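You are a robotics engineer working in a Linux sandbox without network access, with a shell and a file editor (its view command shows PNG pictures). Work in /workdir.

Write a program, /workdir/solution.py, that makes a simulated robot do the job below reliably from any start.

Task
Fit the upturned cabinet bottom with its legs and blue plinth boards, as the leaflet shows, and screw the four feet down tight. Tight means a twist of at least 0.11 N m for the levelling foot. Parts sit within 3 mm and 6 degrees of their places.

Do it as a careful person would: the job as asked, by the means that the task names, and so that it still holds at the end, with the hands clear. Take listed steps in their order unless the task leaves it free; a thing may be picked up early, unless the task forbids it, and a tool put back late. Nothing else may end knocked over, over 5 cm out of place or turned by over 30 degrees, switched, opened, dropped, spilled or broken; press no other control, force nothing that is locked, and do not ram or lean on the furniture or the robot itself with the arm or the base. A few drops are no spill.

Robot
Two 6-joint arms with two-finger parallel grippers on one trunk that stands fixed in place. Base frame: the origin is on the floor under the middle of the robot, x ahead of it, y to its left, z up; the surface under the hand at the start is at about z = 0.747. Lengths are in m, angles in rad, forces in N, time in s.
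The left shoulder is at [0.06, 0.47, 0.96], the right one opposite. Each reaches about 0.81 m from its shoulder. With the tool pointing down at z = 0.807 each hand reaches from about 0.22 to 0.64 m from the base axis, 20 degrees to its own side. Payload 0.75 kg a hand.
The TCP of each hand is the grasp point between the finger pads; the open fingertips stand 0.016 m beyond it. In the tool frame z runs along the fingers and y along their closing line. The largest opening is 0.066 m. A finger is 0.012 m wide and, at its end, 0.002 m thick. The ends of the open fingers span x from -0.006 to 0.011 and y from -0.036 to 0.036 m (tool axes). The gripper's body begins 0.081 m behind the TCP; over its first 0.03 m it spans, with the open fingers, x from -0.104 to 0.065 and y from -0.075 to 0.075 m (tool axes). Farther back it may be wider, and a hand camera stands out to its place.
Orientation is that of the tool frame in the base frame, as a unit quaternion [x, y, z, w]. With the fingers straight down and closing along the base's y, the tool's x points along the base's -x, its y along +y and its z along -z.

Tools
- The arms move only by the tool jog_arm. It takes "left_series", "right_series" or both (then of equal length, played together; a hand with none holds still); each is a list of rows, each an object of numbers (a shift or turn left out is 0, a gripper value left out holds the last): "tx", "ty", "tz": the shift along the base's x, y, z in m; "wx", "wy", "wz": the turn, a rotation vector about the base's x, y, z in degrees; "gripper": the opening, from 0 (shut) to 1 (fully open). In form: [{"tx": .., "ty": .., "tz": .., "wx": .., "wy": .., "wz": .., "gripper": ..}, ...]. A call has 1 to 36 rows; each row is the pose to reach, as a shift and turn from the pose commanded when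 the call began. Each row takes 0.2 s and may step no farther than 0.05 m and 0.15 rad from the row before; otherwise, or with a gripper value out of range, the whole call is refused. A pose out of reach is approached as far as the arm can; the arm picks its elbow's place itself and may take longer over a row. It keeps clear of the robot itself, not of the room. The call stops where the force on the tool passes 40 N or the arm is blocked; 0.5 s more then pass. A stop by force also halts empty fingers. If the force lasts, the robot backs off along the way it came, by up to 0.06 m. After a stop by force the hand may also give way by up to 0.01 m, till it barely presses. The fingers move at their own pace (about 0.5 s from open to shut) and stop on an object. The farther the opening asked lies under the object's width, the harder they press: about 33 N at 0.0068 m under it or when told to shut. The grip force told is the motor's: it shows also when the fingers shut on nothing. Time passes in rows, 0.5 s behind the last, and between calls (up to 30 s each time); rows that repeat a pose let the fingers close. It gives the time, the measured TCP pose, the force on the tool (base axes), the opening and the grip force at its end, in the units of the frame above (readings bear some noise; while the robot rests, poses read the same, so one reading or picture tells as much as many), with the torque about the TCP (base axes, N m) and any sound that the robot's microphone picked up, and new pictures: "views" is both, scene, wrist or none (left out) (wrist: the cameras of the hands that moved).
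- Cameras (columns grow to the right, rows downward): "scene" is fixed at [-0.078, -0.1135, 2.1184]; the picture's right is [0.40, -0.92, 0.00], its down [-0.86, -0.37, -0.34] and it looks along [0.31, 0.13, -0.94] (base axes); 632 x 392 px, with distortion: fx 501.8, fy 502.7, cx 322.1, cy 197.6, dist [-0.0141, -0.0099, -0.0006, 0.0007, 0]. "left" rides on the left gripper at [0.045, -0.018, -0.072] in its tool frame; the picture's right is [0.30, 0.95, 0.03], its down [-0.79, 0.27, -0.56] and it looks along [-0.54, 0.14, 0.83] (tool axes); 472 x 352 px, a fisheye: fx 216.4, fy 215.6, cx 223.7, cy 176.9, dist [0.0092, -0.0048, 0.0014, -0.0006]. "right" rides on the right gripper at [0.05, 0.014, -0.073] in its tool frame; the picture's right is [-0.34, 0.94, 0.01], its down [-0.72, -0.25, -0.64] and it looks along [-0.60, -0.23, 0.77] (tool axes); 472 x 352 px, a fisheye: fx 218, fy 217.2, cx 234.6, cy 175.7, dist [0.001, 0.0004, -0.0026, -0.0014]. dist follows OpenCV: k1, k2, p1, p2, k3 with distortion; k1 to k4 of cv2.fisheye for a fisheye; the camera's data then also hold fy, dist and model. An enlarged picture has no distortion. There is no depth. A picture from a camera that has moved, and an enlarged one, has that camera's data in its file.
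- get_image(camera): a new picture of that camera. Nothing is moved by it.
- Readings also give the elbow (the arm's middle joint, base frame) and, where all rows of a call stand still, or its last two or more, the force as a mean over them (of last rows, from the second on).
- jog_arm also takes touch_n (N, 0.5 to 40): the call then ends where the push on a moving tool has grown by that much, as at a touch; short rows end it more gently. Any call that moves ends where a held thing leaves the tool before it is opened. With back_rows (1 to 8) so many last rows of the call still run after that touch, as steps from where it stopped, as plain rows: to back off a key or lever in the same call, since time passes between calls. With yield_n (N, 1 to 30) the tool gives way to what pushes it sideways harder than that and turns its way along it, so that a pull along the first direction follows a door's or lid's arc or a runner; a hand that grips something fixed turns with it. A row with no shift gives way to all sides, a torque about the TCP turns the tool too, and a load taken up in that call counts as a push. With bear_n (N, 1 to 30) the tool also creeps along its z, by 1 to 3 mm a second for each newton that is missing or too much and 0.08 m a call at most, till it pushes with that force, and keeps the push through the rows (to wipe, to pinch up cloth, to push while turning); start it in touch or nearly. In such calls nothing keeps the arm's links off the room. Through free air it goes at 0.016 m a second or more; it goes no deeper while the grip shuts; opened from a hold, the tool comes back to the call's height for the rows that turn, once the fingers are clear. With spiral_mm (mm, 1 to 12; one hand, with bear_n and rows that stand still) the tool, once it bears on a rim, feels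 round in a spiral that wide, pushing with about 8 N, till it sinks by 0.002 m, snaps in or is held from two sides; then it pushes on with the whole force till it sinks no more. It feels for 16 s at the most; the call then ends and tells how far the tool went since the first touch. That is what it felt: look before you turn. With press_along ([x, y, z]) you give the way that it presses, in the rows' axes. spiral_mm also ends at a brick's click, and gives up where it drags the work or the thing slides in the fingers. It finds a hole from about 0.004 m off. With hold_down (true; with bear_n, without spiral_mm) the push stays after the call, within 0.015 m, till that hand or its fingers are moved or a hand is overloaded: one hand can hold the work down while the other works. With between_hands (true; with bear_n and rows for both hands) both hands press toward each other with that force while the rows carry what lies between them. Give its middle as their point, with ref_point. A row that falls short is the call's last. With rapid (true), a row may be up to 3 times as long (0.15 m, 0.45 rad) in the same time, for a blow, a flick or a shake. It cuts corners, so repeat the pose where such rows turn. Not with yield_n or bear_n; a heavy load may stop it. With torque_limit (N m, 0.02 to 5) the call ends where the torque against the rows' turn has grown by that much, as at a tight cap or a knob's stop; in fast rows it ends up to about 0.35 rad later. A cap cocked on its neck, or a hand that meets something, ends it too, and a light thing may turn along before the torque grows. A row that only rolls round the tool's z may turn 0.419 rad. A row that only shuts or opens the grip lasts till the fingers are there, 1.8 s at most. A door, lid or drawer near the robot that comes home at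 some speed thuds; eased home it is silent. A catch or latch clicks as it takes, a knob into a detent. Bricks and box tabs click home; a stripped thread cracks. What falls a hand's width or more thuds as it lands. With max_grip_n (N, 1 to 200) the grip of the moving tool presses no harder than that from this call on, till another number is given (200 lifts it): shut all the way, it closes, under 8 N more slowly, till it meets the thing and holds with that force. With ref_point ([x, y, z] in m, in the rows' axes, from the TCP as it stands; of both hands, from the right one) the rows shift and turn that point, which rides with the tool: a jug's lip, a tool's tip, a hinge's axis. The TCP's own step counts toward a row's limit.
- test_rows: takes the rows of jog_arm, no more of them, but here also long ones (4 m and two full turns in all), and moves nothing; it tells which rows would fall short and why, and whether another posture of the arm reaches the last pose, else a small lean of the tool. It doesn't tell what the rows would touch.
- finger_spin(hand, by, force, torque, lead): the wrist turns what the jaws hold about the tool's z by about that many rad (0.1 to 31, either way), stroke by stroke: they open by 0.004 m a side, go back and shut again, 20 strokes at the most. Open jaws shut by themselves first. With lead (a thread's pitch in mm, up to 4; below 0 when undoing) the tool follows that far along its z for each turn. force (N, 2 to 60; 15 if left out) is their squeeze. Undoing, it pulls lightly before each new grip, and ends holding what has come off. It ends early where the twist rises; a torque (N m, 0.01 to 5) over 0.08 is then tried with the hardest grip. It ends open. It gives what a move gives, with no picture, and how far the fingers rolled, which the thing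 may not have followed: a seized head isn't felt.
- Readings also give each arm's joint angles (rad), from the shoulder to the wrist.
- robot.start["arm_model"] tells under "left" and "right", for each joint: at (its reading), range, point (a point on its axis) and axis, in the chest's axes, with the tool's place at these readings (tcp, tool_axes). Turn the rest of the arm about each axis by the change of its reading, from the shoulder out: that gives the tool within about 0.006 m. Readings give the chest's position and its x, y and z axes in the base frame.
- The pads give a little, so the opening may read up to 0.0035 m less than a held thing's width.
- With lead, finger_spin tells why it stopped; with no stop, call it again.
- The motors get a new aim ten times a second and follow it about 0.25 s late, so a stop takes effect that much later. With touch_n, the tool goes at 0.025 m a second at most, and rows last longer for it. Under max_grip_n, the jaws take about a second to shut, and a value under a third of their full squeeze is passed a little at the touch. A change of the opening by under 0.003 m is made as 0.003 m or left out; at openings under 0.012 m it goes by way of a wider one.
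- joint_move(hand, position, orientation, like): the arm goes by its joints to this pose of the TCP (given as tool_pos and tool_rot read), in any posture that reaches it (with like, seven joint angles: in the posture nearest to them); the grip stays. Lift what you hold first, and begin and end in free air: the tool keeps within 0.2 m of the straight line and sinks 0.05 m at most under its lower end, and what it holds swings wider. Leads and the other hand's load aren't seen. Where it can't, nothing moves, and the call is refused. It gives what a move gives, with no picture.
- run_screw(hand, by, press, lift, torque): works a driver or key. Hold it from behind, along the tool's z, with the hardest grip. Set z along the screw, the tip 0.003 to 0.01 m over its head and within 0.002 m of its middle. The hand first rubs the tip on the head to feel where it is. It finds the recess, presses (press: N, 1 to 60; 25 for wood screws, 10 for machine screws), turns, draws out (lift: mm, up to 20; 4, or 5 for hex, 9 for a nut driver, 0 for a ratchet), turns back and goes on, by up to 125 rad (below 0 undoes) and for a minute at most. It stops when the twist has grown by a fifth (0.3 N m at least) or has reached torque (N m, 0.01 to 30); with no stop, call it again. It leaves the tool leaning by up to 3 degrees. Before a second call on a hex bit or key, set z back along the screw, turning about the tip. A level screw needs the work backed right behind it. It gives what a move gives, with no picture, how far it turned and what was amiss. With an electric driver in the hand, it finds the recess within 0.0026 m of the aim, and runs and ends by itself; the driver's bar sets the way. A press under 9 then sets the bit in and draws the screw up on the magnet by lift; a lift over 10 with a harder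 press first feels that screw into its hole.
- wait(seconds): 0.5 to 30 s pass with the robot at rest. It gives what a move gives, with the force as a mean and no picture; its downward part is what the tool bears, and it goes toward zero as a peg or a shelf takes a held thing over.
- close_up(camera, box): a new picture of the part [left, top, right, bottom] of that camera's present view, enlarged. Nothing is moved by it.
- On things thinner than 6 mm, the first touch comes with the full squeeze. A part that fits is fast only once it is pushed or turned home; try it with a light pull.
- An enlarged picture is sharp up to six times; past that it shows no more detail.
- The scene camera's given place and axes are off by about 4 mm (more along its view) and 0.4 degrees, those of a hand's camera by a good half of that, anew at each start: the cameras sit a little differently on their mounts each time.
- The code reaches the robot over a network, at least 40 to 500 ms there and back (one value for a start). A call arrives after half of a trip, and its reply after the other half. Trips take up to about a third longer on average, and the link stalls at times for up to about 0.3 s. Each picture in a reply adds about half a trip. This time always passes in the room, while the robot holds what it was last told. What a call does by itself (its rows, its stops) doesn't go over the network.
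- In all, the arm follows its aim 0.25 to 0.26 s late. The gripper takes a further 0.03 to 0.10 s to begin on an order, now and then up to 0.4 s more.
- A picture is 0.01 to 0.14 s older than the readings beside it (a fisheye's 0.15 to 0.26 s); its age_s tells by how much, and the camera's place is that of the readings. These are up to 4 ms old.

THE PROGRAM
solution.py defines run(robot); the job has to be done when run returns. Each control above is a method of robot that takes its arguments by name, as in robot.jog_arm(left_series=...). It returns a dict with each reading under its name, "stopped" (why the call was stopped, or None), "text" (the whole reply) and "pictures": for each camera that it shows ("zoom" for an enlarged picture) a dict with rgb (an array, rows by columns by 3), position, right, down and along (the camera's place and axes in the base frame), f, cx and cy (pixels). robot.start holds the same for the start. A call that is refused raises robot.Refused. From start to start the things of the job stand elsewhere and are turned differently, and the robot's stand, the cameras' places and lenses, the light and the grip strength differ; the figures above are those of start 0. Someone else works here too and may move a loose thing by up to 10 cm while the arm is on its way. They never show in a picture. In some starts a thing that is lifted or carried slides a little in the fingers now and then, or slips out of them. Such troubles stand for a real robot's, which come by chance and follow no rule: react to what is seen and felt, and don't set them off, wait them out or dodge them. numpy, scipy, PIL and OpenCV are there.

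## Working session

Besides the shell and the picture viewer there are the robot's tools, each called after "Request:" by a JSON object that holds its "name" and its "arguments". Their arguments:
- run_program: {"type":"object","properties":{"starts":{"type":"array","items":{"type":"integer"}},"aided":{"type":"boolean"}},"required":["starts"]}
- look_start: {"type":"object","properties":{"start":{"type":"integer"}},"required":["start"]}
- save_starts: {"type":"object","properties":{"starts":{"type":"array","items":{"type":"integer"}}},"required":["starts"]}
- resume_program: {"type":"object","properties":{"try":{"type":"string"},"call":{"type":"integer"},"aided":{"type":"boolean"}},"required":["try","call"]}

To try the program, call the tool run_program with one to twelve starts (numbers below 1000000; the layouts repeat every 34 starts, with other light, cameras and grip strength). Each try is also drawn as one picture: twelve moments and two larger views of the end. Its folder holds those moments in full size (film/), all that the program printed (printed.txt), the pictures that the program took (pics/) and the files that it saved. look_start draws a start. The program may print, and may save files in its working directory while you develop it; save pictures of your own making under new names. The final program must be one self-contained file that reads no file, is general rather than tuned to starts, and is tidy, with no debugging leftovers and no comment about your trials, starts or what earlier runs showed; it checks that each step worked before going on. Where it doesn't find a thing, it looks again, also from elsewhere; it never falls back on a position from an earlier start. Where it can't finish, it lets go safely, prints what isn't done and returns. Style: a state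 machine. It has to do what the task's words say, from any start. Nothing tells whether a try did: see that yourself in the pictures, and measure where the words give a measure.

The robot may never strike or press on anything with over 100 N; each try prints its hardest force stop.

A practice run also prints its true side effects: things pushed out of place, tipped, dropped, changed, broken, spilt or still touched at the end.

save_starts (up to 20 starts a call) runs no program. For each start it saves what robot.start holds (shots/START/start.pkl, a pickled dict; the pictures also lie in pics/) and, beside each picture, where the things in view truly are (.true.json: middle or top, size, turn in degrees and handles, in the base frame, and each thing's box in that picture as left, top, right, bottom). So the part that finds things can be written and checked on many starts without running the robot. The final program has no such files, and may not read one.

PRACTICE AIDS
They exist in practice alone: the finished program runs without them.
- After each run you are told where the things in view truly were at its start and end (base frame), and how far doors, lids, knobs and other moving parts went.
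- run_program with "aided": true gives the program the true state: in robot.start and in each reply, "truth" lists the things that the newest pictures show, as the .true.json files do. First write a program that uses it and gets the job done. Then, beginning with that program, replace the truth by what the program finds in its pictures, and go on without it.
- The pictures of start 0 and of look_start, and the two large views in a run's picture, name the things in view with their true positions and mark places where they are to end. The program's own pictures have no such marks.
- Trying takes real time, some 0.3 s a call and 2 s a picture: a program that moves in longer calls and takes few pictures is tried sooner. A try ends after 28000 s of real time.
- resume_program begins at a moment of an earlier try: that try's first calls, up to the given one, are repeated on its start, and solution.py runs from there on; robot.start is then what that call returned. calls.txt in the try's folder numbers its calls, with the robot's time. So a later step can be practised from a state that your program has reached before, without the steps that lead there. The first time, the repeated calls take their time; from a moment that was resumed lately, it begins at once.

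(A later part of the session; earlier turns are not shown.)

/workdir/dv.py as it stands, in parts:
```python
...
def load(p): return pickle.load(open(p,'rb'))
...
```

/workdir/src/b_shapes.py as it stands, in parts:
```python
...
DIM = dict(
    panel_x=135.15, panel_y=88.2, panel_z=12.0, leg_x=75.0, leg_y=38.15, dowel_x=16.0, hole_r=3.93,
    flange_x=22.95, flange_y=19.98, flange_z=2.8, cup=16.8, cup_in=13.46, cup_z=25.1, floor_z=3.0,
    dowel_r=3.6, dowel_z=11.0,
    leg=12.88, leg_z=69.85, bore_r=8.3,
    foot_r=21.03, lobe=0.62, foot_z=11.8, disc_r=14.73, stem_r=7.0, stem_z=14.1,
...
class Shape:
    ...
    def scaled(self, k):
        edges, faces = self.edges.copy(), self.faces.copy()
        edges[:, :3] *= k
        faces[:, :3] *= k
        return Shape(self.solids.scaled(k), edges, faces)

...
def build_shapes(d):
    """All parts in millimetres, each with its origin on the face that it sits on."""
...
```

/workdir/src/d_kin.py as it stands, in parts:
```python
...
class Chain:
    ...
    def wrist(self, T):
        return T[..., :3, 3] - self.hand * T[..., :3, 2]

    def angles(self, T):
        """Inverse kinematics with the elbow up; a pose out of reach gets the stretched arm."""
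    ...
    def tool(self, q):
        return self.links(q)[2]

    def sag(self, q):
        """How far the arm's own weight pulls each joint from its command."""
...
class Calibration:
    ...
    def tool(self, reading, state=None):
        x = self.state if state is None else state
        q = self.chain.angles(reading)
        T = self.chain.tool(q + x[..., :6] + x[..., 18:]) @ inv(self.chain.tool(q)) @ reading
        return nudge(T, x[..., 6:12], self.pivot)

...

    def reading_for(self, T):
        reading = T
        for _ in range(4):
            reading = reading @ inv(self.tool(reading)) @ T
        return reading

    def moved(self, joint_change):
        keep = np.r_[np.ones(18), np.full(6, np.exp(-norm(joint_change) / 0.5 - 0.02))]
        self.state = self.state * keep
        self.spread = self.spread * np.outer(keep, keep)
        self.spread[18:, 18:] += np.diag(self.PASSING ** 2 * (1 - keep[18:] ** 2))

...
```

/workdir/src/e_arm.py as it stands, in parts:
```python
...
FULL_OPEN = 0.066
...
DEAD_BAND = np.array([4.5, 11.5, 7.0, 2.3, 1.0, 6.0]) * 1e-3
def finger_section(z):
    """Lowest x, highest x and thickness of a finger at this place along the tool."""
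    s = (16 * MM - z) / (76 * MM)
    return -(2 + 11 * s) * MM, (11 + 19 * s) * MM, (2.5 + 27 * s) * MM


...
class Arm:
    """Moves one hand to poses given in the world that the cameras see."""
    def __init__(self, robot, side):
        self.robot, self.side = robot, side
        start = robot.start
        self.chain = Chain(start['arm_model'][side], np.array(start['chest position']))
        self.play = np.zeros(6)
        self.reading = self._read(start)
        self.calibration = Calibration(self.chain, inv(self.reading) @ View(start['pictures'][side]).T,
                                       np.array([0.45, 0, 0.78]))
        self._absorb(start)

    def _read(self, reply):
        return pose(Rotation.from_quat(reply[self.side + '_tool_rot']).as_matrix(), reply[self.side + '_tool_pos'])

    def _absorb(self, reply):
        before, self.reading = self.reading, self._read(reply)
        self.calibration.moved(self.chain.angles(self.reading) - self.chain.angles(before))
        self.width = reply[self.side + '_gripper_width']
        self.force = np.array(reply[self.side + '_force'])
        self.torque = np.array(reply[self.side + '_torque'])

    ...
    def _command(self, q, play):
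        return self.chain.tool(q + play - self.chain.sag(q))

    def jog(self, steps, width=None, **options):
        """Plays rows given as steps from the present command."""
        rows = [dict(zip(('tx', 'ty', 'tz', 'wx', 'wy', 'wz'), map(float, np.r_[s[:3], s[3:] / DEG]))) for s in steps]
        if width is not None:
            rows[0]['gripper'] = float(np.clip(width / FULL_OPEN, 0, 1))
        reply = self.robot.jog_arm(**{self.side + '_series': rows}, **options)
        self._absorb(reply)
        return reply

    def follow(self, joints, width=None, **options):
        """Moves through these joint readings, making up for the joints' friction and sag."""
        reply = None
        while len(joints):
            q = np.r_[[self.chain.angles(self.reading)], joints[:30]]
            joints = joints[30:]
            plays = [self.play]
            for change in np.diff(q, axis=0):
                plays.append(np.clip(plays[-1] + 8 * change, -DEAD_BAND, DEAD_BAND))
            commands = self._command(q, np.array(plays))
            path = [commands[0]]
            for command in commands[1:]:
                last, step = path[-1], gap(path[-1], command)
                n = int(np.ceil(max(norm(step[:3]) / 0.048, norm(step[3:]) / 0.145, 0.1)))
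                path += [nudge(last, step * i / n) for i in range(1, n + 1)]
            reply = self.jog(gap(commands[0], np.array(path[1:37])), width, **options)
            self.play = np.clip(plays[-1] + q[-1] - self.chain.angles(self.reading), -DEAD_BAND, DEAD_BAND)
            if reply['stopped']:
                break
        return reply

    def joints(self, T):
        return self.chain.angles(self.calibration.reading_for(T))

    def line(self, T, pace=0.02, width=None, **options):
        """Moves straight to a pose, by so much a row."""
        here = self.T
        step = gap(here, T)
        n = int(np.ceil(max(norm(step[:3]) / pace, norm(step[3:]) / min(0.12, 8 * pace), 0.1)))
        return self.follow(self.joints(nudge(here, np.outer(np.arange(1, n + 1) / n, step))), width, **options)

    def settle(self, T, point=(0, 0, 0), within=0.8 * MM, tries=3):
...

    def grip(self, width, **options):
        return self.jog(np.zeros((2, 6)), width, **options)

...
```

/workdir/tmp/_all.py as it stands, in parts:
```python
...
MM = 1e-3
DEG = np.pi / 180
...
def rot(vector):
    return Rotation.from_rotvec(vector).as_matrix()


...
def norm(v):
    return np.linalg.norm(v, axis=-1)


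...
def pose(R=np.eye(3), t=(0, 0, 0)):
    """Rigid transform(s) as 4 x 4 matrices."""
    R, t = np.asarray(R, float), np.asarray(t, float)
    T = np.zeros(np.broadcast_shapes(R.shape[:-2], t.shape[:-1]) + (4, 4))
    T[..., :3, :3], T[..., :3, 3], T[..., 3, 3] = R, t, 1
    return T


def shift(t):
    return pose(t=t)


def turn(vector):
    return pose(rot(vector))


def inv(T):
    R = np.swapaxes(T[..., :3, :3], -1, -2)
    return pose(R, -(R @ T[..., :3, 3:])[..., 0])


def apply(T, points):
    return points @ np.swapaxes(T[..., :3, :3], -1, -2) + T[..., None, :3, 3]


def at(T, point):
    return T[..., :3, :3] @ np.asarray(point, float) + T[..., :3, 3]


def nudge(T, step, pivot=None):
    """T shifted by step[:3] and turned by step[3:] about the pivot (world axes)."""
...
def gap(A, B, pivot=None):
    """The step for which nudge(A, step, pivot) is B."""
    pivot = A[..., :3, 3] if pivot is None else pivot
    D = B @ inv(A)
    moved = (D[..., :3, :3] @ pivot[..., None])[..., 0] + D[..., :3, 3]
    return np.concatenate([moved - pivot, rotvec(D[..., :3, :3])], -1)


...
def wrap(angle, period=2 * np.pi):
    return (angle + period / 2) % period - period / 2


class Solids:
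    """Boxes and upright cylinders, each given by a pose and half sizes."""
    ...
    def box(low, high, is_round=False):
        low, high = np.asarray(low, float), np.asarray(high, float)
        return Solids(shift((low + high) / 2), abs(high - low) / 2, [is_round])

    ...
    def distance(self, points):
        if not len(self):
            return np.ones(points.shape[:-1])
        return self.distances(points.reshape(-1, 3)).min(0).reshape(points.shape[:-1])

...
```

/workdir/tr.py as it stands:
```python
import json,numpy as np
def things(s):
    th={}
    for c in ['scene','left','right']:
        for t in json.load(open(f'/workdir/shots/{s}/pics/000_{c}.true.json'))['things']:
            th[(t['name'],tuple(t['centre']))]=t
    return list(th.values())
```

View /workdir/tmp/m.png

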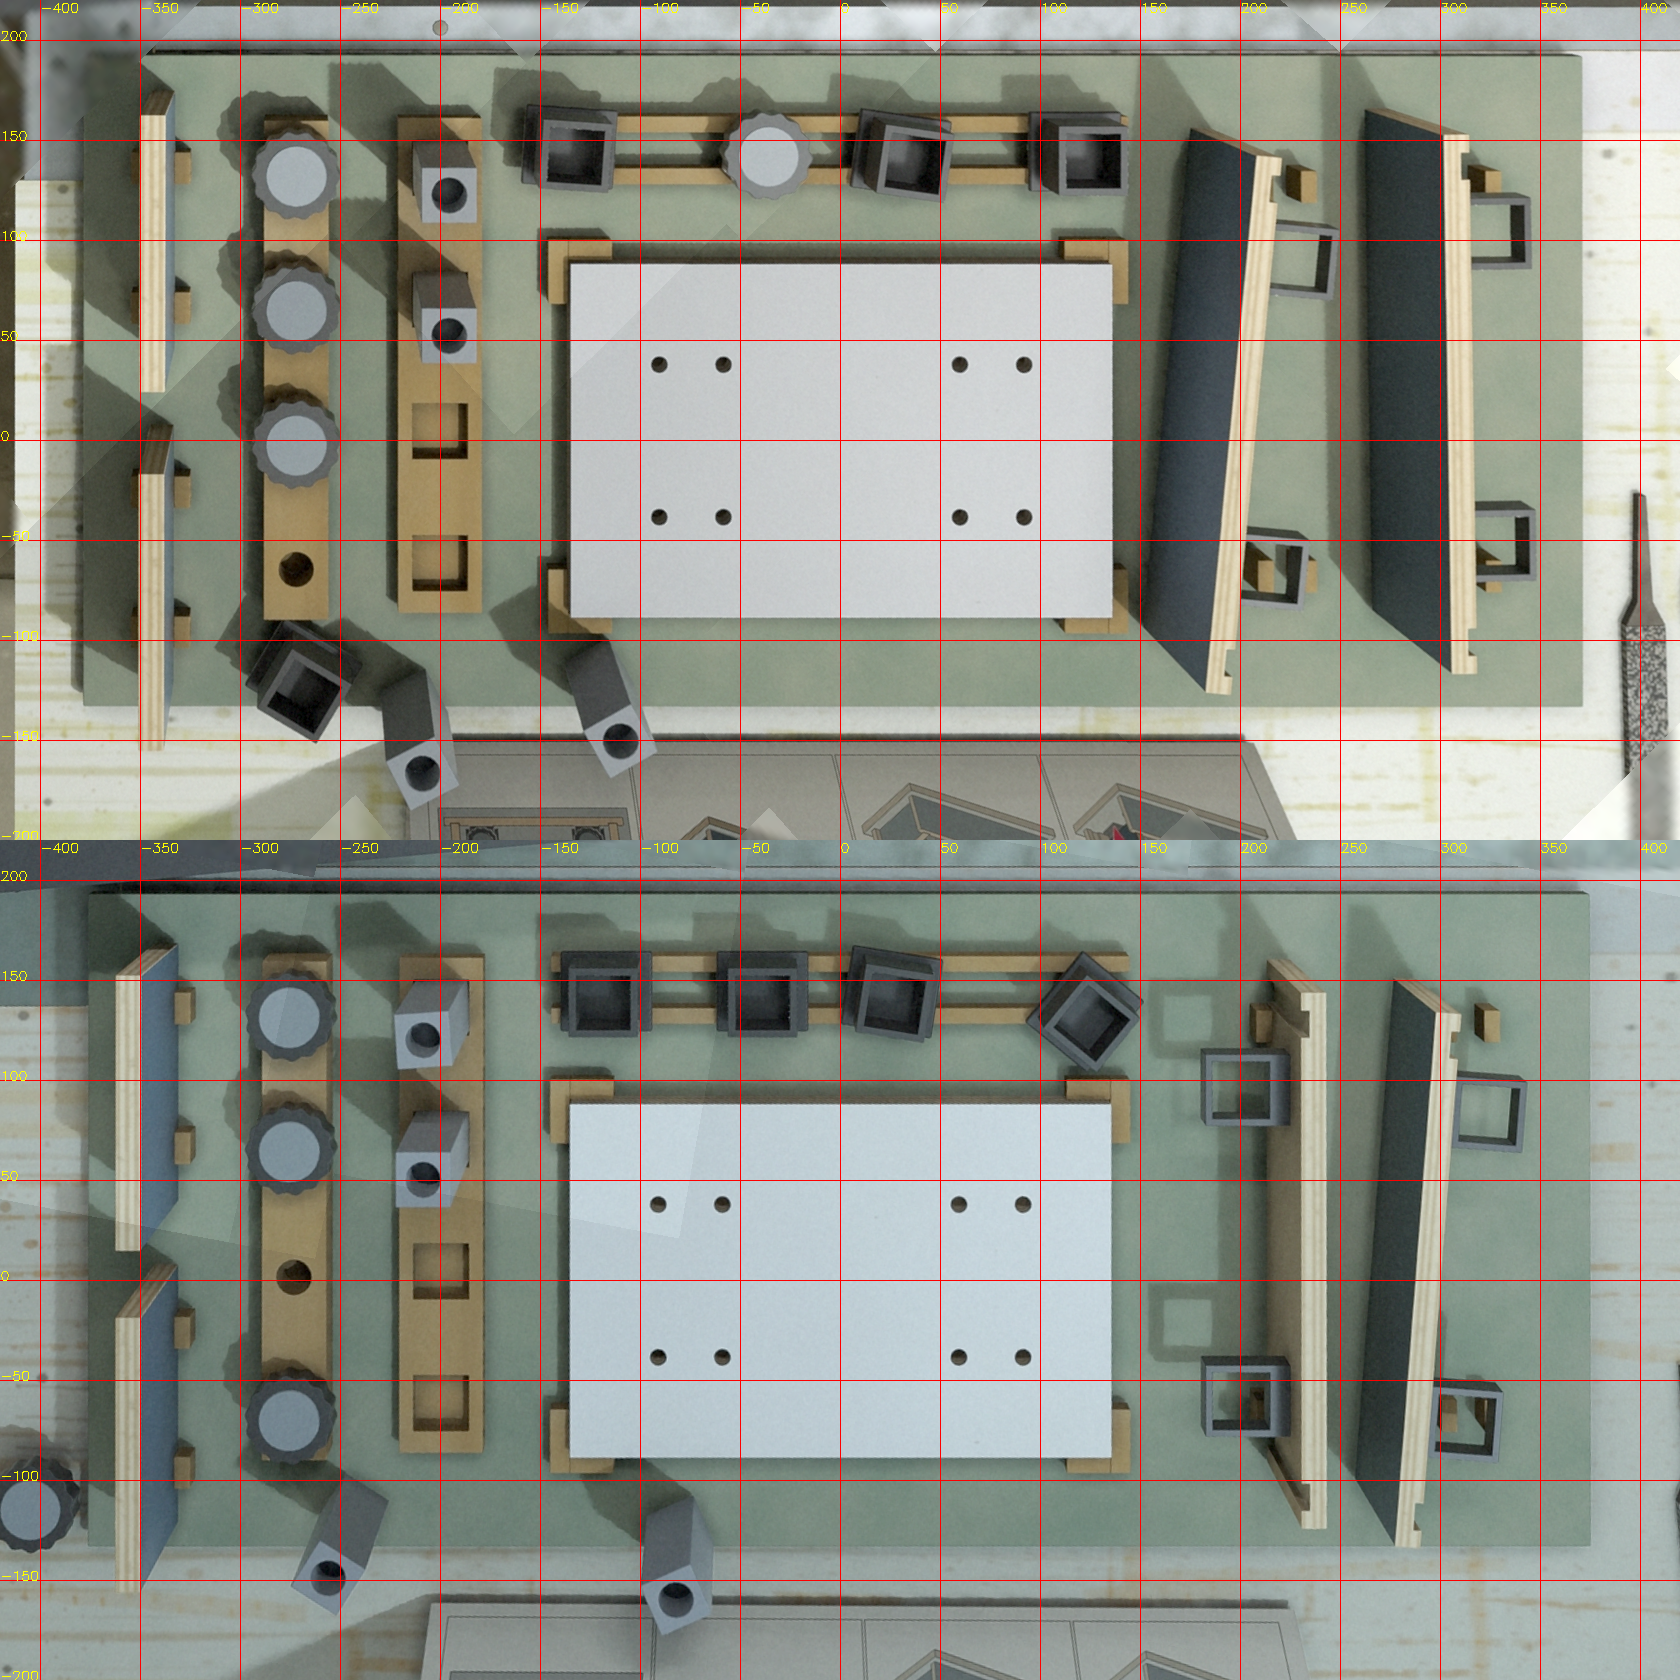

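```bash
cd /workdir; python3 - <<'E'
s=open('src/e_arm.py').read()
a=s.index('    def jog('); b=s.index('    def grip(')
s=s[:a]+'''    def jog(self, steps, width=None, **options):
        """Plays rows given as steps from the present command, and keeps track of that command."""
        rows = [dict(zip(('tx', 'ty', 'tz', 'wx', 'wy', 'wz'), map(float, np.r_[s[:3], s[3:] / DEG]))) for s in steps]
        if width is not None:
            rows[0]['gripper'] = float(np.clip(width / FULL_OPEN, 0, 1))
        reply = self.robot.jog_arm(**{self.side + '_series': rows}, **options)
        self._absorb(reply)
        self.command = nudge(self.command, np.asarray(steps[-1], float))
        if reply['stopped'] or 'bear_n' in options:
            self.command, self.play = self.reading, np.zeros(6)
        return reply

    def follow(self, joints, width=None, free=True, **options):
        """Moves through these joint readings, making up for the joints' friction and sag."""
        plays = [self.play]
        for change in np.diff(np.r_[[self.chain.angles(self.reading)], joints], axis=0):
            plays.append(np.clip(plays[-1] + 8 * change, -DEAD_BAND, DEAD_BAND))
        path = [self.command]
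        for command in self._command(joints, np.array(plays[1:])):
            last, step = path[-1], gap(path[-1], command)
            n = int(np.ceil(max(norm(step[:3]) / 0.048, norm(step[3:]) / 0.145, 0.1)))
            path += [nudge(last, step * i / n) for i in range(1, n + 1)]
        for i in range(1, len(path), 36):
            reply = self.jog(gap(self.command, np.array(path[i:i + 36])), width, **options)
            if reply['stopped']:
                return reply
        self.play = plays[-1]
        if free:
            error = gap(self.chain.tool(joints[-1]), self.reading)
            self.command = nudge(self.command, (0.7 if norm(error[:3]) < 4 * MM else 0.9) * error)
        return reply

    def joints(self, T):
        return self.chain.angles(self.calibration.reading_for(T))

    def straight(self, T, pace):
        """The joint readings along a straight line to a pose, at so much a row."""
        here = self.T
        step = gap(here, T)
        n = int(np.ceil(max(norm(step[:3]) / pace, norm(step[3:]) / min(0.12, 8 * pace), 0.1)))
        return self.joints(nudge(here, np.outer(np.arange(1, n + 1) / n, step)))

    def line(self, T, pace=0.02, width=None, **options):
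        return self.follow(self.straight(T, pace), width, **options)

    def poise(self, T, way=-Z, point=(0, 0, 0), within=1.2 * MM, tries=3):
        """Comes to a pose with every joint already turning as it will along the way beyond.

        Tells how far this point of the tool then lies beside its line."""
        q = self.joints(T)
        onward = self.joints(shift(5 * MM * way) @ T) - q
        run_up = onward + np.where(onward < -2e-4, -1, 1) * (0.4 * DEAD_BAND + 0.003)
        for _ in range(tries):
            lead_in = self.straight(self.chain.tool(q - run_up) @ inv(self.chain.tool(q)) @ T, 0.015)[:-1]
            self.follow(np.r_[lead_in, q - np.outer([1, 1, 0.6, 0.3, 0, 0], run_up)])
            error = gap(self.T, T, at(self.T, point))
            beside = norm(np.cross(error[:3], way))
            if beside < within and abs(error[:3] @ way) < 2.5 * within and norm(error[3:]) < 0.7 * DEG:
                break
        return beside

'''+s[b:]
s=s.replace('''        self._absorb(start)

''','''        self._absorb(start)
        self.command = self._command(self.chain.angles(self.reading), self.play)

''')
open('src/e_arm.py','w').write(s)
s=open('src/b_shapes.py').read()
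s=s.replace('panel_z=12.0','panel_z=16.0')
s+='''

MAT_Z, TABLE_Z = -16, -27.5


def kit_fittings():
    """The kit board with its trays and pegs, in the panel's frame (+y toward the robot)."""
    boxes = [(-380, 380, -140, 190, MAT_Z), (-135, 135, -88, 88, 0),
             (-144, 144, 128, 136, -4), (-144, 144, 154, 162, -4),
             (-221, -179, -86, 162, -2), (-288, -256, -89, 160, 2)]
    boxes += [(i * 110, i * 146, j * 63, j * 99, -2) for i in (-1, 1) for j in (-1, 1)]
    boxes += [(x - 4, x + 4, y - 8, y + 8, 8) for x in (-329, -350) for y in (135, 66, -25, -94)]
    boxes += [(x - 5, x + 5, y - 8, y + 8, 16) for x in (212, 232, 302, 322) for y in (130, -65)]
    return sum((Solids.box((x0, y0, TABLE_Z), (x1, y1, top)) for x0, x1, y0, y1, top in boxes), Solids())


def leaflet():
    return Solids.box((-235, -4, 0), (235, 0, 380)).moved(pose(rot(38 * DEG * X), (0, -150, TABLE_Z)))
'''
open('src/b_shapes.py','w').write(s)
E
cat > src/f_plan.py <<'E'


# ---------------------------------------------------------------- room to move, grasps and regrasps

class Terrain:
    """A map of heights that tells how far points are from whatever stands on the table."""

    CELL = 1.5 * MM
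    CORNER = np.array([0.05, -0.75])
    RADII = np.array([0, 1, 2, 3, 4, 6, 8, 11]) * CELL

    def __init__(self, solids, ground):
        self.height = np.full((620, 1100), ground, np.float32)
        for T, half, is_round in zip(solids.T, solids.half, solids.is_round):
            extent = abs(T[:2, :3]) @ half
            low, high = self._cells(T[:2, 3] - extent), self._cells(T[:2, 3] + extent) + 1
            window = self.height[low[0]:high[0], low[1]:high[1]]
            xy = (np.stack(np.indices(window.shape), -1) + low) * self.CELL + self.CORNER
            p, up = (xy - T[:2, 3]) @ T[:2, :3], np.where(abs(T[2, :3]) < 1e-6, 1e-6, T[2, :3])
            a, b = (-half - 0.3 * MM - p) / up, (half + 0.3 * MM - p) / up
            top = np.maximum(a, b).min(-1)
            hit = np.minimum(a, b).max(-1) < top
            if is_round and abs(up[2]) > 0.98:
                hit &= norm(p[..., :2]) < half[0] + MM
            np.maximum(window, np.where(hit, top + T[2, 3], 0), out=window, casting='unsafe')
        sizes = np.rint(2 * self.RADII / self.CELL).astype(int) + 1
        self.grown = np.stack([cv2.dilate(self.height, cv2.getStructuringElement(cv2.MORPH_ELLIPSE, (n, n)))
                               for n in sizes], -1)

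    def _cells(self, xy):
        return np.clip(np.rint((xy - self.CORNER) / self.CELL).astype(int), 0, np.array(self.height.shape) - 1)

    def heights(self, points):
        ij = self._cells(points[..., :2])
        return self.grown[ij[..., 0], ij[..., 1]]

    def clearance(self, points):
        above = points[..., 2:].astype(np.float32) - self.heights(points)
        beside = np.sqrt((np.maximum(above, 0) ** 2 + self.RADII.astype(np.float32) ** 2).min(-1))
        return np.where(above[..., 0] < 0, above[..., 0], beside)


def hand_points(width):
    """Points on the fingers and the gripper's body, and the room that each of them needs."""
    points = []
    for z in np.array([16, 10, 3, -5, -14, -24, -35, -47, -60, -75]) * MM:
        x0, x1, thick = finger_section(max(z, -60 * MM))
        points += [(x, side * (width / 2 + y), z) for x in (x0, (x0 + x1) / 2, x1)
                   for y in (0, thick) for side in (-1, 1)]
    for x0, x1, y, z0, z1 in np.array([(-35, 35, 75, -111, -81), (-104, -35, 35, -150, -81),
                                       (35, 68, 33, -111, -59), (-38, 38, 38, -230, -150)]) * MM:
        xs, ys = (np.linspace(a, b, int((b - a) / 0.017) + 2) for a, b in ((x0, x1), (-y, y)))
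        points += [(a, b, z1) for a in xs for b in ys]
        points += [(a, b, z0) for a in (x0, x1) for b in (-y, 0, y)]
    points = np.array(points)
    return points, np.interp(-points[:, 2], [-0.016, 0.03, 0.07], [1.0 * MM, 2.0 * MM, 5 * MM])


PAD = np.array([4, 0, 7]) * MM


class Grasps:
    """The ways to hold one kind of part: the tool's poses in the part's frame, and their costs."""

    def __init__(self, kind, shape, k):
        d = DIM
        if kind == 'socket':
            width, axes, spots = 2 * d['cup'], (X, Y), [((0, 0, 17.5), 0)]
        elif kind == 'leg':
            width, axes, spots = 2 * d['leg'], (X, Y), [((0, 0, 54), 0), ((0, 0, 38), 0.5), ((0, 0, 17), 0.8)]
        elif kind == 'foot':
            width, spots = 2 * d['foot_r'], [((0, 0, 7.5), 0)]
            axes = [rot(i * np.pi / 12 * Z) @ X for i in range(12)]
        else:
            offsets = (0, 15, 30) if kind == 'short' else (0, 20, 40, 75, 105)
            width, axes = 2 * d['board'], (Y,)
            spots = [((s * x, 0, 53), (x / 45) ** 2) for x in offsets for s in ((-1, 1) if x else (1,))]
        self.width = width * k * MM
        self.opening = min(self.width + 16 * MM, FULL_OPEN)
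        poses, costs = [], []
        leans = np.arange(-180, 180, 7.5) if kind in ('socket', 'leg', 'foot') else np.arange(-60, 61, 7.5)
        for (spot, cost), axis, side, lean in itertools.product(spots, axes, (-1, 1), leans):
            R = np.c_[np.cross(side * axis, -Z), side * axis, -Z] @ rot(lean * DEG * Y)
            poses.append(pose(R, np.array(spot) * k * MM - R @ PAD))
            costs.append(cost)
        poses = np.array(poses)
        clear = shape.solids.distance(apply(poses, hand_points(self.width + 3 * MM)[0])).min(1) > 0.5 * MM
        self.poses, self.costs = poses[clear], np.array(costs)[clear]


def pose_costs(arm, tools, terrain, opening):
    """How awkward it is for an arm to bring its open hand to each of these poses from above."""
    shape, tools = tools.shape[:-2], tools.reshape(-1, 4, 4)
    costs = np.full(len(tools), np.inf)
    lean = np.arccos(np.clip(-tools[:, 2, 2], -1, 1))
    index = np.flatnonzero((lean < 62 * DEG) & (abs(tools[:, 2, 1]) < 0.8)
                           & (norm(arm.chain.wrist(tools) - arm.chain.shoulder) < arm.chain.reach + 0.03))
    if not len(index):
        return costs.reshape(shape)
    readings = arm.calibration.reading_for(tools[index], rounds=1)
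    slack = np.minimum(arm.chain.slack(readings), arm.chain.slack(shift(0.05 * Z) @ readings) + 3 * MM)
    spin = arm.chain.angles(readings)[:, 5]
    index, spin, slack = index[slack > 0], spin[slack > 0], slack[slack > 0]
    points, needs = hand_points(opening)
    room = np.concatenate([np.zeros(0)] + [(terrain.clearance(apply(tools[index[i:i + 2000]], points)) - needs).min(1)
                                           for i in range(0, len(index), 2000)])
    costs[index] = np.where(room < 0, np.inf, (lean[index] / (30 * DEG)) ** 2 + 0.03 * spin ** 2
                            + 2 * np.maximum(1 - room / (4 * MM), 0) ** 2 + 2 * np.maximum(1 - slack / 0.015, 0) ** 2)
    return costs.reshape(shape)


class Move:
    """One arm takes a part with this grasp and puts it at the goal; final tells a place from a stop on the way."""

    def __init__(self, cost, arm, grasp, goal, final):
        self.cost, self.arm, self.grasp, self.goal, self.final = cost, arm, grasp, goal, final


def plan_move(arms, grasps, T, goals, terrain, stops=None, shunned=None):
    """The first move of the cheapest way from pose T to one of the goals, if need be by way of stops."""
    def table(poses, opening):
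        tools = poses[:, None] @ grasps.poses
        return np.hstack([pose_costs(arm, tools, terrain, opening) + grasps.costs / 2 for arm in arms])

    start = table(T[None], grasps.opening)[0] + (0 if shunned is None else shunned)
    ends = table(goals, grasps.width + 9 * MM)
    poses, onward = goals, 1.5 * ends
    if stops is not None and len(stops[0]):
        between = table(stops[0], grasps.opening)
        remaining = np.full(len(between), np.inf)
        for _ in range(3):
            by_grasp = np.minimum(onward.min(0), (between + remaining[:, None]).min(0))
            remaining = (between + by_grasp).min(1) + stops[1]
        poses, onward = np.r_[goals, stops[0]], np.r_[onward, between + remaining[:, None]]
    i, j = np.unravel_index((onward + start).argmin(), onward.shape)
    count = len(grasps.poses)
    return Move(onward[i, j] + start[j], arms[j // count], grasps.poses[j % count], poses[i], i < len(goals))
E
sed -i 's/def reading_for(self, T):/def reading_for(self, T, rounds=4):/; s/for _ in range(4):\n            reading/XX/' src/d_kin.py
python3 - <<'E'
s=open('/workdir/src/d_kin.py').read()
s=s.replace('''        for _ in range(4):
            reading =''','''        for _ in range(rounds):
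            reading =''')
open('/workdir/src/d_kin.py','w').write(s)
E
cat > tmp/pl1.py <<'E'
exec(open('/workdir/dv.py').read())
from tr import things
SH=build_shapes(DIM)
class R: pass
for s in range(34):
    r=R(); r.start=load(f'shots/{s}/start.pkl'); arms=[Arm(r,h) for h in('left','right')]
    th=things(s); sb=[t for t in th if t['name'].startswith('short')]
    if len(sb)<2: print(s,'no two shorts'); continue
    k=sb[0]['size'][0]/.1299; a=sb[0]['yaw']*DEG+np.pi
    P=pose(rot((a+np.pi/2)*Z),np.mean([t['centre'] for t in sb],0))@shift(np.array([340,-20,-19])*k*MM)
    S={n:x.scaled(k*MM) for n,x in SH.items()}
    world=(kit_fittings()+leaflet()).scaled(k*MM).moved(P); line='%2d %s yaw %3.0f k %.2f'%(s,P[:2,3],wrap(a)/DEG,k)
    sl=lambda x,y,z,yaw=0:P@pose(rot(yaw*Z),np.array([x,y,z])*k*MM)
    t0=time.time()
    for kind,slots,n in (('socket',[sl(i*75,j*38.15,0) for j in(-1,1) for i in(-1,1)],2),('leg',[sl(i*75,j*38.15,3) for j in(-1,1) for i in(-1,1)],4),('long',[sl(0,-68.2,0),sl(0,68.2,0,np.pi)],1),('short',[sl(i*112.1,0,0,np.pi/2) for i in(-1,1)],2),('foot',[sl(i*75,j*38.15,73) for j in(-1,1) for i in(-1,1)],1)):
        G=Grasps(kind,S[kind],k); line+=' | '+kind
        for g in slots:
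            te=Terrain(world,P[2,3]-.027)
            tools=np.array([g@turn(i*2*np.pi/n*Z) for i in range(n)])[:,None]@G.poses
            c=np.array([pose_costs(a,tools,te,G.width+.009)+G.costs/2 for a in arms]); i=np.unravel_index(c.argmin(),c.shape)
            line+=' %s%2.0f(%.1f)'%('LR'[i[0]],np.arccos(min(1,-tools[i[1:]][2,2]))/DEG,c[i])
            world=world+S[kind].solids.moved(g)
    print(line,flush=True)
print(time.time()-t0)
E
python3 tmp/pl1.py
```

```text
 0 [0.44 0.07] yaw  -9 k 0.99 | socket R15(0.3) L 0(0.0) R 0(0.0) L 0(0.0) | leg R15(0.3) L 0(0.0) L 0(0.0) L 0(0.0) | long L15(0.4) L 0(0.0) | short R 0(0.0) L 0(0.0) | foot R15(0.3) L 0(0.0) R 8(0.1) L 0(0.0)
 1 [0.58 0.07] yaw -30 k 0.99 | socket R30(1.4) L38(1.6) L15(0.5) L15(0.3) | leg R38(1.6) L38(1.6) L23(0.6) L15(0.3) | long R30(3.7) L23(1.3) | short L38(1.8) L30(1.1) | foot R38(2.0) L38(1.7) L23(0.6) L15(0.4)
 2 [0.47 0.03] yaw -11 k 0.96 | socket R 8(0.1) L 8(0.1) R 0(0.0) L 0(0.0) | leg R15(0.3) L 8(0.1) R 0(0.0) L 0(0.0) | long R30(1.2) L 0(0.0) | short R 0(0.0) L 0(0.0) | foot R15(0.3) L 8(0.1) R 8(0.2) L 8(0.1)
 3 [0.51 0.11] yaw  -7 k 0.95 | socket L23(0.7) L 0(0.0) L 8(0.1) L 0(0.0) | leg L23(0.9) L 8(0.1) L 8(0.1) L 0(0.0) | long L30(1.2) L 0(0.0) | short L23(0.7) L 0(0.0) | foot L23(0.6) L15(0.4) L 8(0.3) L 8(0.1)
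 4 [0.45 0.08] yaw   2 k 1.00 | socket L23(0.6) L 0(0.0) L 8(0.1) L 0(0.0) | leg L23(0.6) L 0(0.0) L 8(0.1) L 0(0.0) | long L 8(0.2) L 0(0.0) | short R 8(0.1) L 0(0.0) | foot L23(0.6) L 0(0.0) R 8(0.1) L 0(0.1)
 5 [0.45 0.13] yaw   5 k 0.98 | socket L 8(0.1) L 0(0.0) L 0(0.0) L 0(0.0) | leg L15(0.3) L 0(0.0) L 0(0.0) L 0(0.0) | long L 0(0.0) L 0(0.0) | short L15(0.3) L 0(0.0) | foot L15(0.3) L 0(0.1) L 0(0.0) L 0(0.0)
 6 [0.45 0.12] yaw  -2 k 0.93 | socket L 8(0.1) L 0(0.0) L 0(0.0) L 0(0.0) | leg L 8(0.1) L 0(0.0) L 0(0.0) L 0(0.0) | long L 0(0.0) L 0(0.0) | short L 8(0.2) L 0(0.0) | foot L 8(0.4) L 8(0.1) L 0(0.0) L 8(0.4)
 7 [0.4  0.16] yaw  11 k 0.94 | socket L 0(0.0) L 0(0.0) L 0(0.0) L 0(0.0) | leg L 0(0.0) L 0(0.0) L 0(0.0) L 0(0.0) | long L 0(0.0) L 0(0.0) | short L 0(0.0) L 0(0.0) | foot L 8(0.1) L15(0.3) L 0(0.0) L 8(0.4)
 8 [ 0.43 -0.01] yaw  -6 k 0.99 | socket R 0(0.0) L 8(0.1) R 0(0.0) L 0(0.0) | leg R 0(0.0) L 8(0.1) R 0(0.0) L 0(0.0) | long R15(0.5) R 0(0.0) | short R 0(0.0) L 0(0.0) | foot R 0(0.0) L15(0.3) R 8(0.2) L 0(0.0)
 9 [0.44 0.21] yaw  11 k 0.95 | socket L 0(0.0) L 0(0.0) L 0(0.0) L 0(0.0) | leg L 0(0.0) L 0(0.0) L 0(0.0) L 0(0.0) | long L 0(0.0) L 0(0.0) | short L 0(0.0) L 0(0.0) | foot L 8(0.1) L 8(0.1) L 8(0.2) L15(0.3)
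10 [0.48 0.11] yaw   0 k 0.93 | socket L15(0.4) L 0(0.0) L 0(0.0) L 0(0.0) | leg L15(0.6) L 0(0.0) L 0(0.0) L 0(0.0) | long L 8(0.2) L 0(0.0) | short L23(0.7) L 0(0.0) | foot L23(0.7) L15(0.3) L 8(0.2) L15(0.4)
11 [0.5  0.07] yaw  -6 k 0.96 | socket R30(1.1) L 8(0.1) R15(0.3) L 0(0.0) | leg R30(1.3) L 8(0.1) L15(0.3) L 0(0.0) | long L30(1.6) L 0(0.0) | short R15(0.4) L 0(0.0) | foot L30(1.0) L 8(0.1) L15(0.3) L 8(0.1)
12 [0.45 0.13] yaw  -3 k 0.97 | socket L 8(0.1) L 0(0.0) L 0(0.0) L 0(0.0) | leg L 8(0.1) L 0(0.0) L 0(0.0) L 0(0.0) | long L 0(0.0) L 0(0.0) | short L 8(0.1) L 0(0.0) | foot L 8(0.3) L 0(0.0) L 0(0.0) L 8(0.1)
13 [0.49 0.04] yaw  -9 k 0.95 | socket R15(0.4) L 8(0.1) R 8(0.1) L 0(0.0) | leg R23(0.6) L15(0.3) R 8(0.1) L 0(0.0) | long R38(1.9) L 0(0.0) | short R 8(0.1) L 0(0.0) | foot R23(0.8) L15(0.4) R 8(0.1) L 0(0.1)
14 [0.45 0.06] yaw  -1 k 0.99 | socket R15(0.3) L 0(0.0) R 0(0.0) L 0(0.0) | leg R15(0.5) L 0(0.0) R 0(0.0) L 0(0.0) | long L15(0.4) L 0(0.0) | short R 0(0.0) L 0(0.0) | foot R15(0.4) L 8(0.1) R 8(0.1) L 0(0.1)
15 [0.43 0.  ] yaw  -4 k 0.95 | socket R 0(0.0) L 0(0.0) R 0(0.0) L 0(0.0) | leg R 0(0.0) L 8(0.1) R 0(0.0) L 0(0.0) | long R23(0.7) R 0(0.0) | short R 0(0.0) L 0(0.0) | foot R 8(0.3) L15(0.4) R 0(0.1) L 8(0.1)
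16 [0.5 0.1] yaw  -4 k 0.94 | socket L23(1.0) L 0(0.0) L 8(0.1) L 0(0.0) | leg L30(1.0) L 0(0.0) L 8(0.2) L 0(0.0) | long L23(1.0) L 0(0.0) | short R23(1.0) L 0(0.0) | foot L23(0.8) L 0(0.3) L 8(0.6) L15(0.3)
17 [0.49 0.19] yaw  -4 k 0.92 | socket L 0(0.0) L 0(0.0) L 0(0.0) L 0(0.0) | leg L 8(0.1) L 0(0.0) L 0(0.0) L 0(0.0) | long L 0(0.0) L 0(0.0) | short L 0(0.0) L 0(0.0) | foot L 8(0.4) L 8(0.1) L 0(0.1) L 8(0.4)
18 [0.46 0.12] yaw   7 k 0.96 | socket L15(0.3) L 0(0.0) L 0(0.0) L 0(0.0) | leg L15(0.3) L 0(0.0) L 0(0.0) L 0(0.0) | long L 8(0.1) L 0(0.0) | short L23(0.7) L 0(0.0) | foot L15(0.3) L 0(0.1) L 8(0.2) L15(0.3)
19 [0.4 0.2] yaw   7 k 0.98 | socket L 0(0.0) L 0(0.0) L 0(0.0) L 0(0.0) | leg L 0(0.0) L 0(0.0) L 0(0.0) L 0(0.0) | long L 0(0.0) L 0(0.0) | short L 0(0.0) L 0(0.0) | foot L 0(0.0) L 8(0.1) L 0(0.0) L 0(0.1)
20 [ 0.49 -0.02] yaw   5 k 0.95 | socket R 8(0.2) L15(0.3) R 0(0.0) L 0(0.0) | leg R15(0.3) L15(0.4) R 0(0.0) L 0(0.0) | long L38(1.8) R 8(0.1) | short R 0(0.0) L 0(0.0) | foot R15(0.4) L15(0.7) R15(0.3) L15(0.3)
21 [0.42 0.16] yaw   3 k 0.93 | socket L 0(0.0) L 0(0.0) L 0(0.0) L 0(0.0) | leg L 0(0.0) L 0(0.0) L 0(0.0) L 0(0.0) | long L 0(0.0) L 0(0.0) | short L 0(0.0) L 0(0.0) | foot L 0(0.0) L 0(0.1) L 8(0.2) L 8(0.1)
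22 [0.53 0.13] yaw -14 k 0.94 | socket L15(0.6) L 8(0.1) L 0(0.0) L 0(0.0) | leg L23(0.6) L 8(0.1) L 0(0.0) L 0(0.0) | long R45(5.0) L 0(0.0) | short L15(0.4) L 0(0.0) | foot L23(0.7) L 8(0.4) L 8(0.4) L15(0.3)
23 [ 0.44 -0.63] yaw -180 k 0.99 | socket R 0(0.0) R 0(0.0) R 0(0.0) R 0(0.0) | leg R 0(0.0) R 0(0.0) R 0(0.0) R 0(0.0) | long R 0(0.0) R 0(0.0) | short R 0(0.0) R 0(0.0) | foot R 0(0.0) R 8(0.1) R 0(0.0) R 8(0.1)
24 [0.44 0.24] yaw   5 k 0.93 | socket L 0(0.0) L 0(0.0) L 0(0.0) L 0(0.0) | leg L 0(0.0) L 0(0.0) L 0(0.0) L 0(0.0) | long L 0(0.0) L 0(0.0) | short L 0(0.0) L 0(0.0) | foot L 8(0.1) L 8(0.1) L 8(0.2) L 8(0.1)
25 [0.4  0.04] yaw  -5 k 0.93 | socket R 0(0.0) L 0(0.0) R 0(0.0) L 0(0.0) | leg R 0(0.0) L 0(0.0) R 0(0.0) L 0(0.0) | long L 8(0.2) L 0(0.0) | short R 0(0.0) L 0(0.0) | foot R 8(0.4) L 8(0.1) R 8(0.1) L15(0.3)
26 [0.51 0.2 ] yaw  -1 k 0.97 | socket L 8(0.1) L 0(0.0) L 0(0.0) L 0(0.0) | leg L 8(0.1) L 0(0.0) L 0(0.0) L 0(0.0) | long L 8(0.1) L 0(0.0) | short L 8(0.1) L 0(0.0) | foot L15(0.3) L 8(0.1) L 0(0.0) L 0(0.0)
27 [ 0.37 -0.5 ] yaw 175 k 0.98 | socket R 0(0.0) R 0(0.0) R 0(0.0) R 0(0.0) | leg R 0(0.0) R 0(0.0) R 0(0.0) R 0(0.0) | long R 0(0.1) R 0(0.1) | short R 0(0.0) R 0(0.0) | foot R 8(0.1) R 8(0.1) R 0(0.0) R 8(0.1)
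28 [0.47 0.13] yaw -12 k 0.99 | socket L 8(0.1) L 0(0.0) L 0(0.0) L 0(0.0) | leg L15(0.3) L 0(0.0) L 0(0.0) L 0(0.0) | long L 8(0.2) L 0(0.0) | short L 8(0.1) L 0(0.0) | foot L15(0.3) L 0(0.0) L 0(0.0) L 8(0.1)
29 [ 0.34 -0.67] yaw 174 k 0.97 | socket R 0(0.0) R 0(0.0) R 0(0.0) R 0(0.0) | leg R 0(0.0) R 0(0.0) R 0(0.0) R 0(0.0) | long R 0(0.0) R 0(0.0) | short R 0(0.0) R 0(0.0) | foot R 8(0.3) R 0(0.5) R 8(0.1) R23(1.1)
30 [0.52 0.11] yaw  -4 k 0.93 | socket L30(1.0) L 0(0.0) L 8(0.1) L 0(0.0) | leg L30(1.0) L 8(0.1) L 8(0.3) L 0(0.0) | long L30(1.2) L 0(0.0) | short L30(1.3) L 0(0.0) | foot L30(1.0) L 8(0.4) L15(0.4) L 8(0.1)
31 [0.38 0.18] yaw  11 k 0.95 | socket L 0(0.0) L 0(0.0) L 0(0.0) L 0(0.0) | leg L 0(0.0) L 0(0.0) L 0(0.0) L 0(0.0) | long L 0(0.0) L 0(0.0) | short L 0(0.0) L 0(0.0) | foot L15(0.3) L 0(0.1) L 8(0.3) L 8(0.1)
32 [ 0.34 -0.52] yaw 174 k 1.00 | socket R 0(0.0) R 0(0.0) R 0(0.0) R 0(0.0) | leg R 0(0.0) R 0(0.0) R 0(0.0) R 0(0.0) | long R 0(0.1) R 0(0.1) | short R 0(0.0) R 0(0.0) | foot R 8(0.1) R 0(0.0) R 0(0.0) R 0(0.0)
33 [0.46 0.09] yaw -13 k 0.95 | socket L15(0.3) L 0(0.0) L 0(0.0) L 0(0.0) | leg L15(0.4) L 0(0.0) L 0(0.0) L 0(0.0) | long L15(0.4) L 0(0.0) | short R 8(0.1) L 0(0.0) | foot L15(0.3) L 0(0.0) L 8(0.1) L 0(0.0)
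2.390233039855957
```

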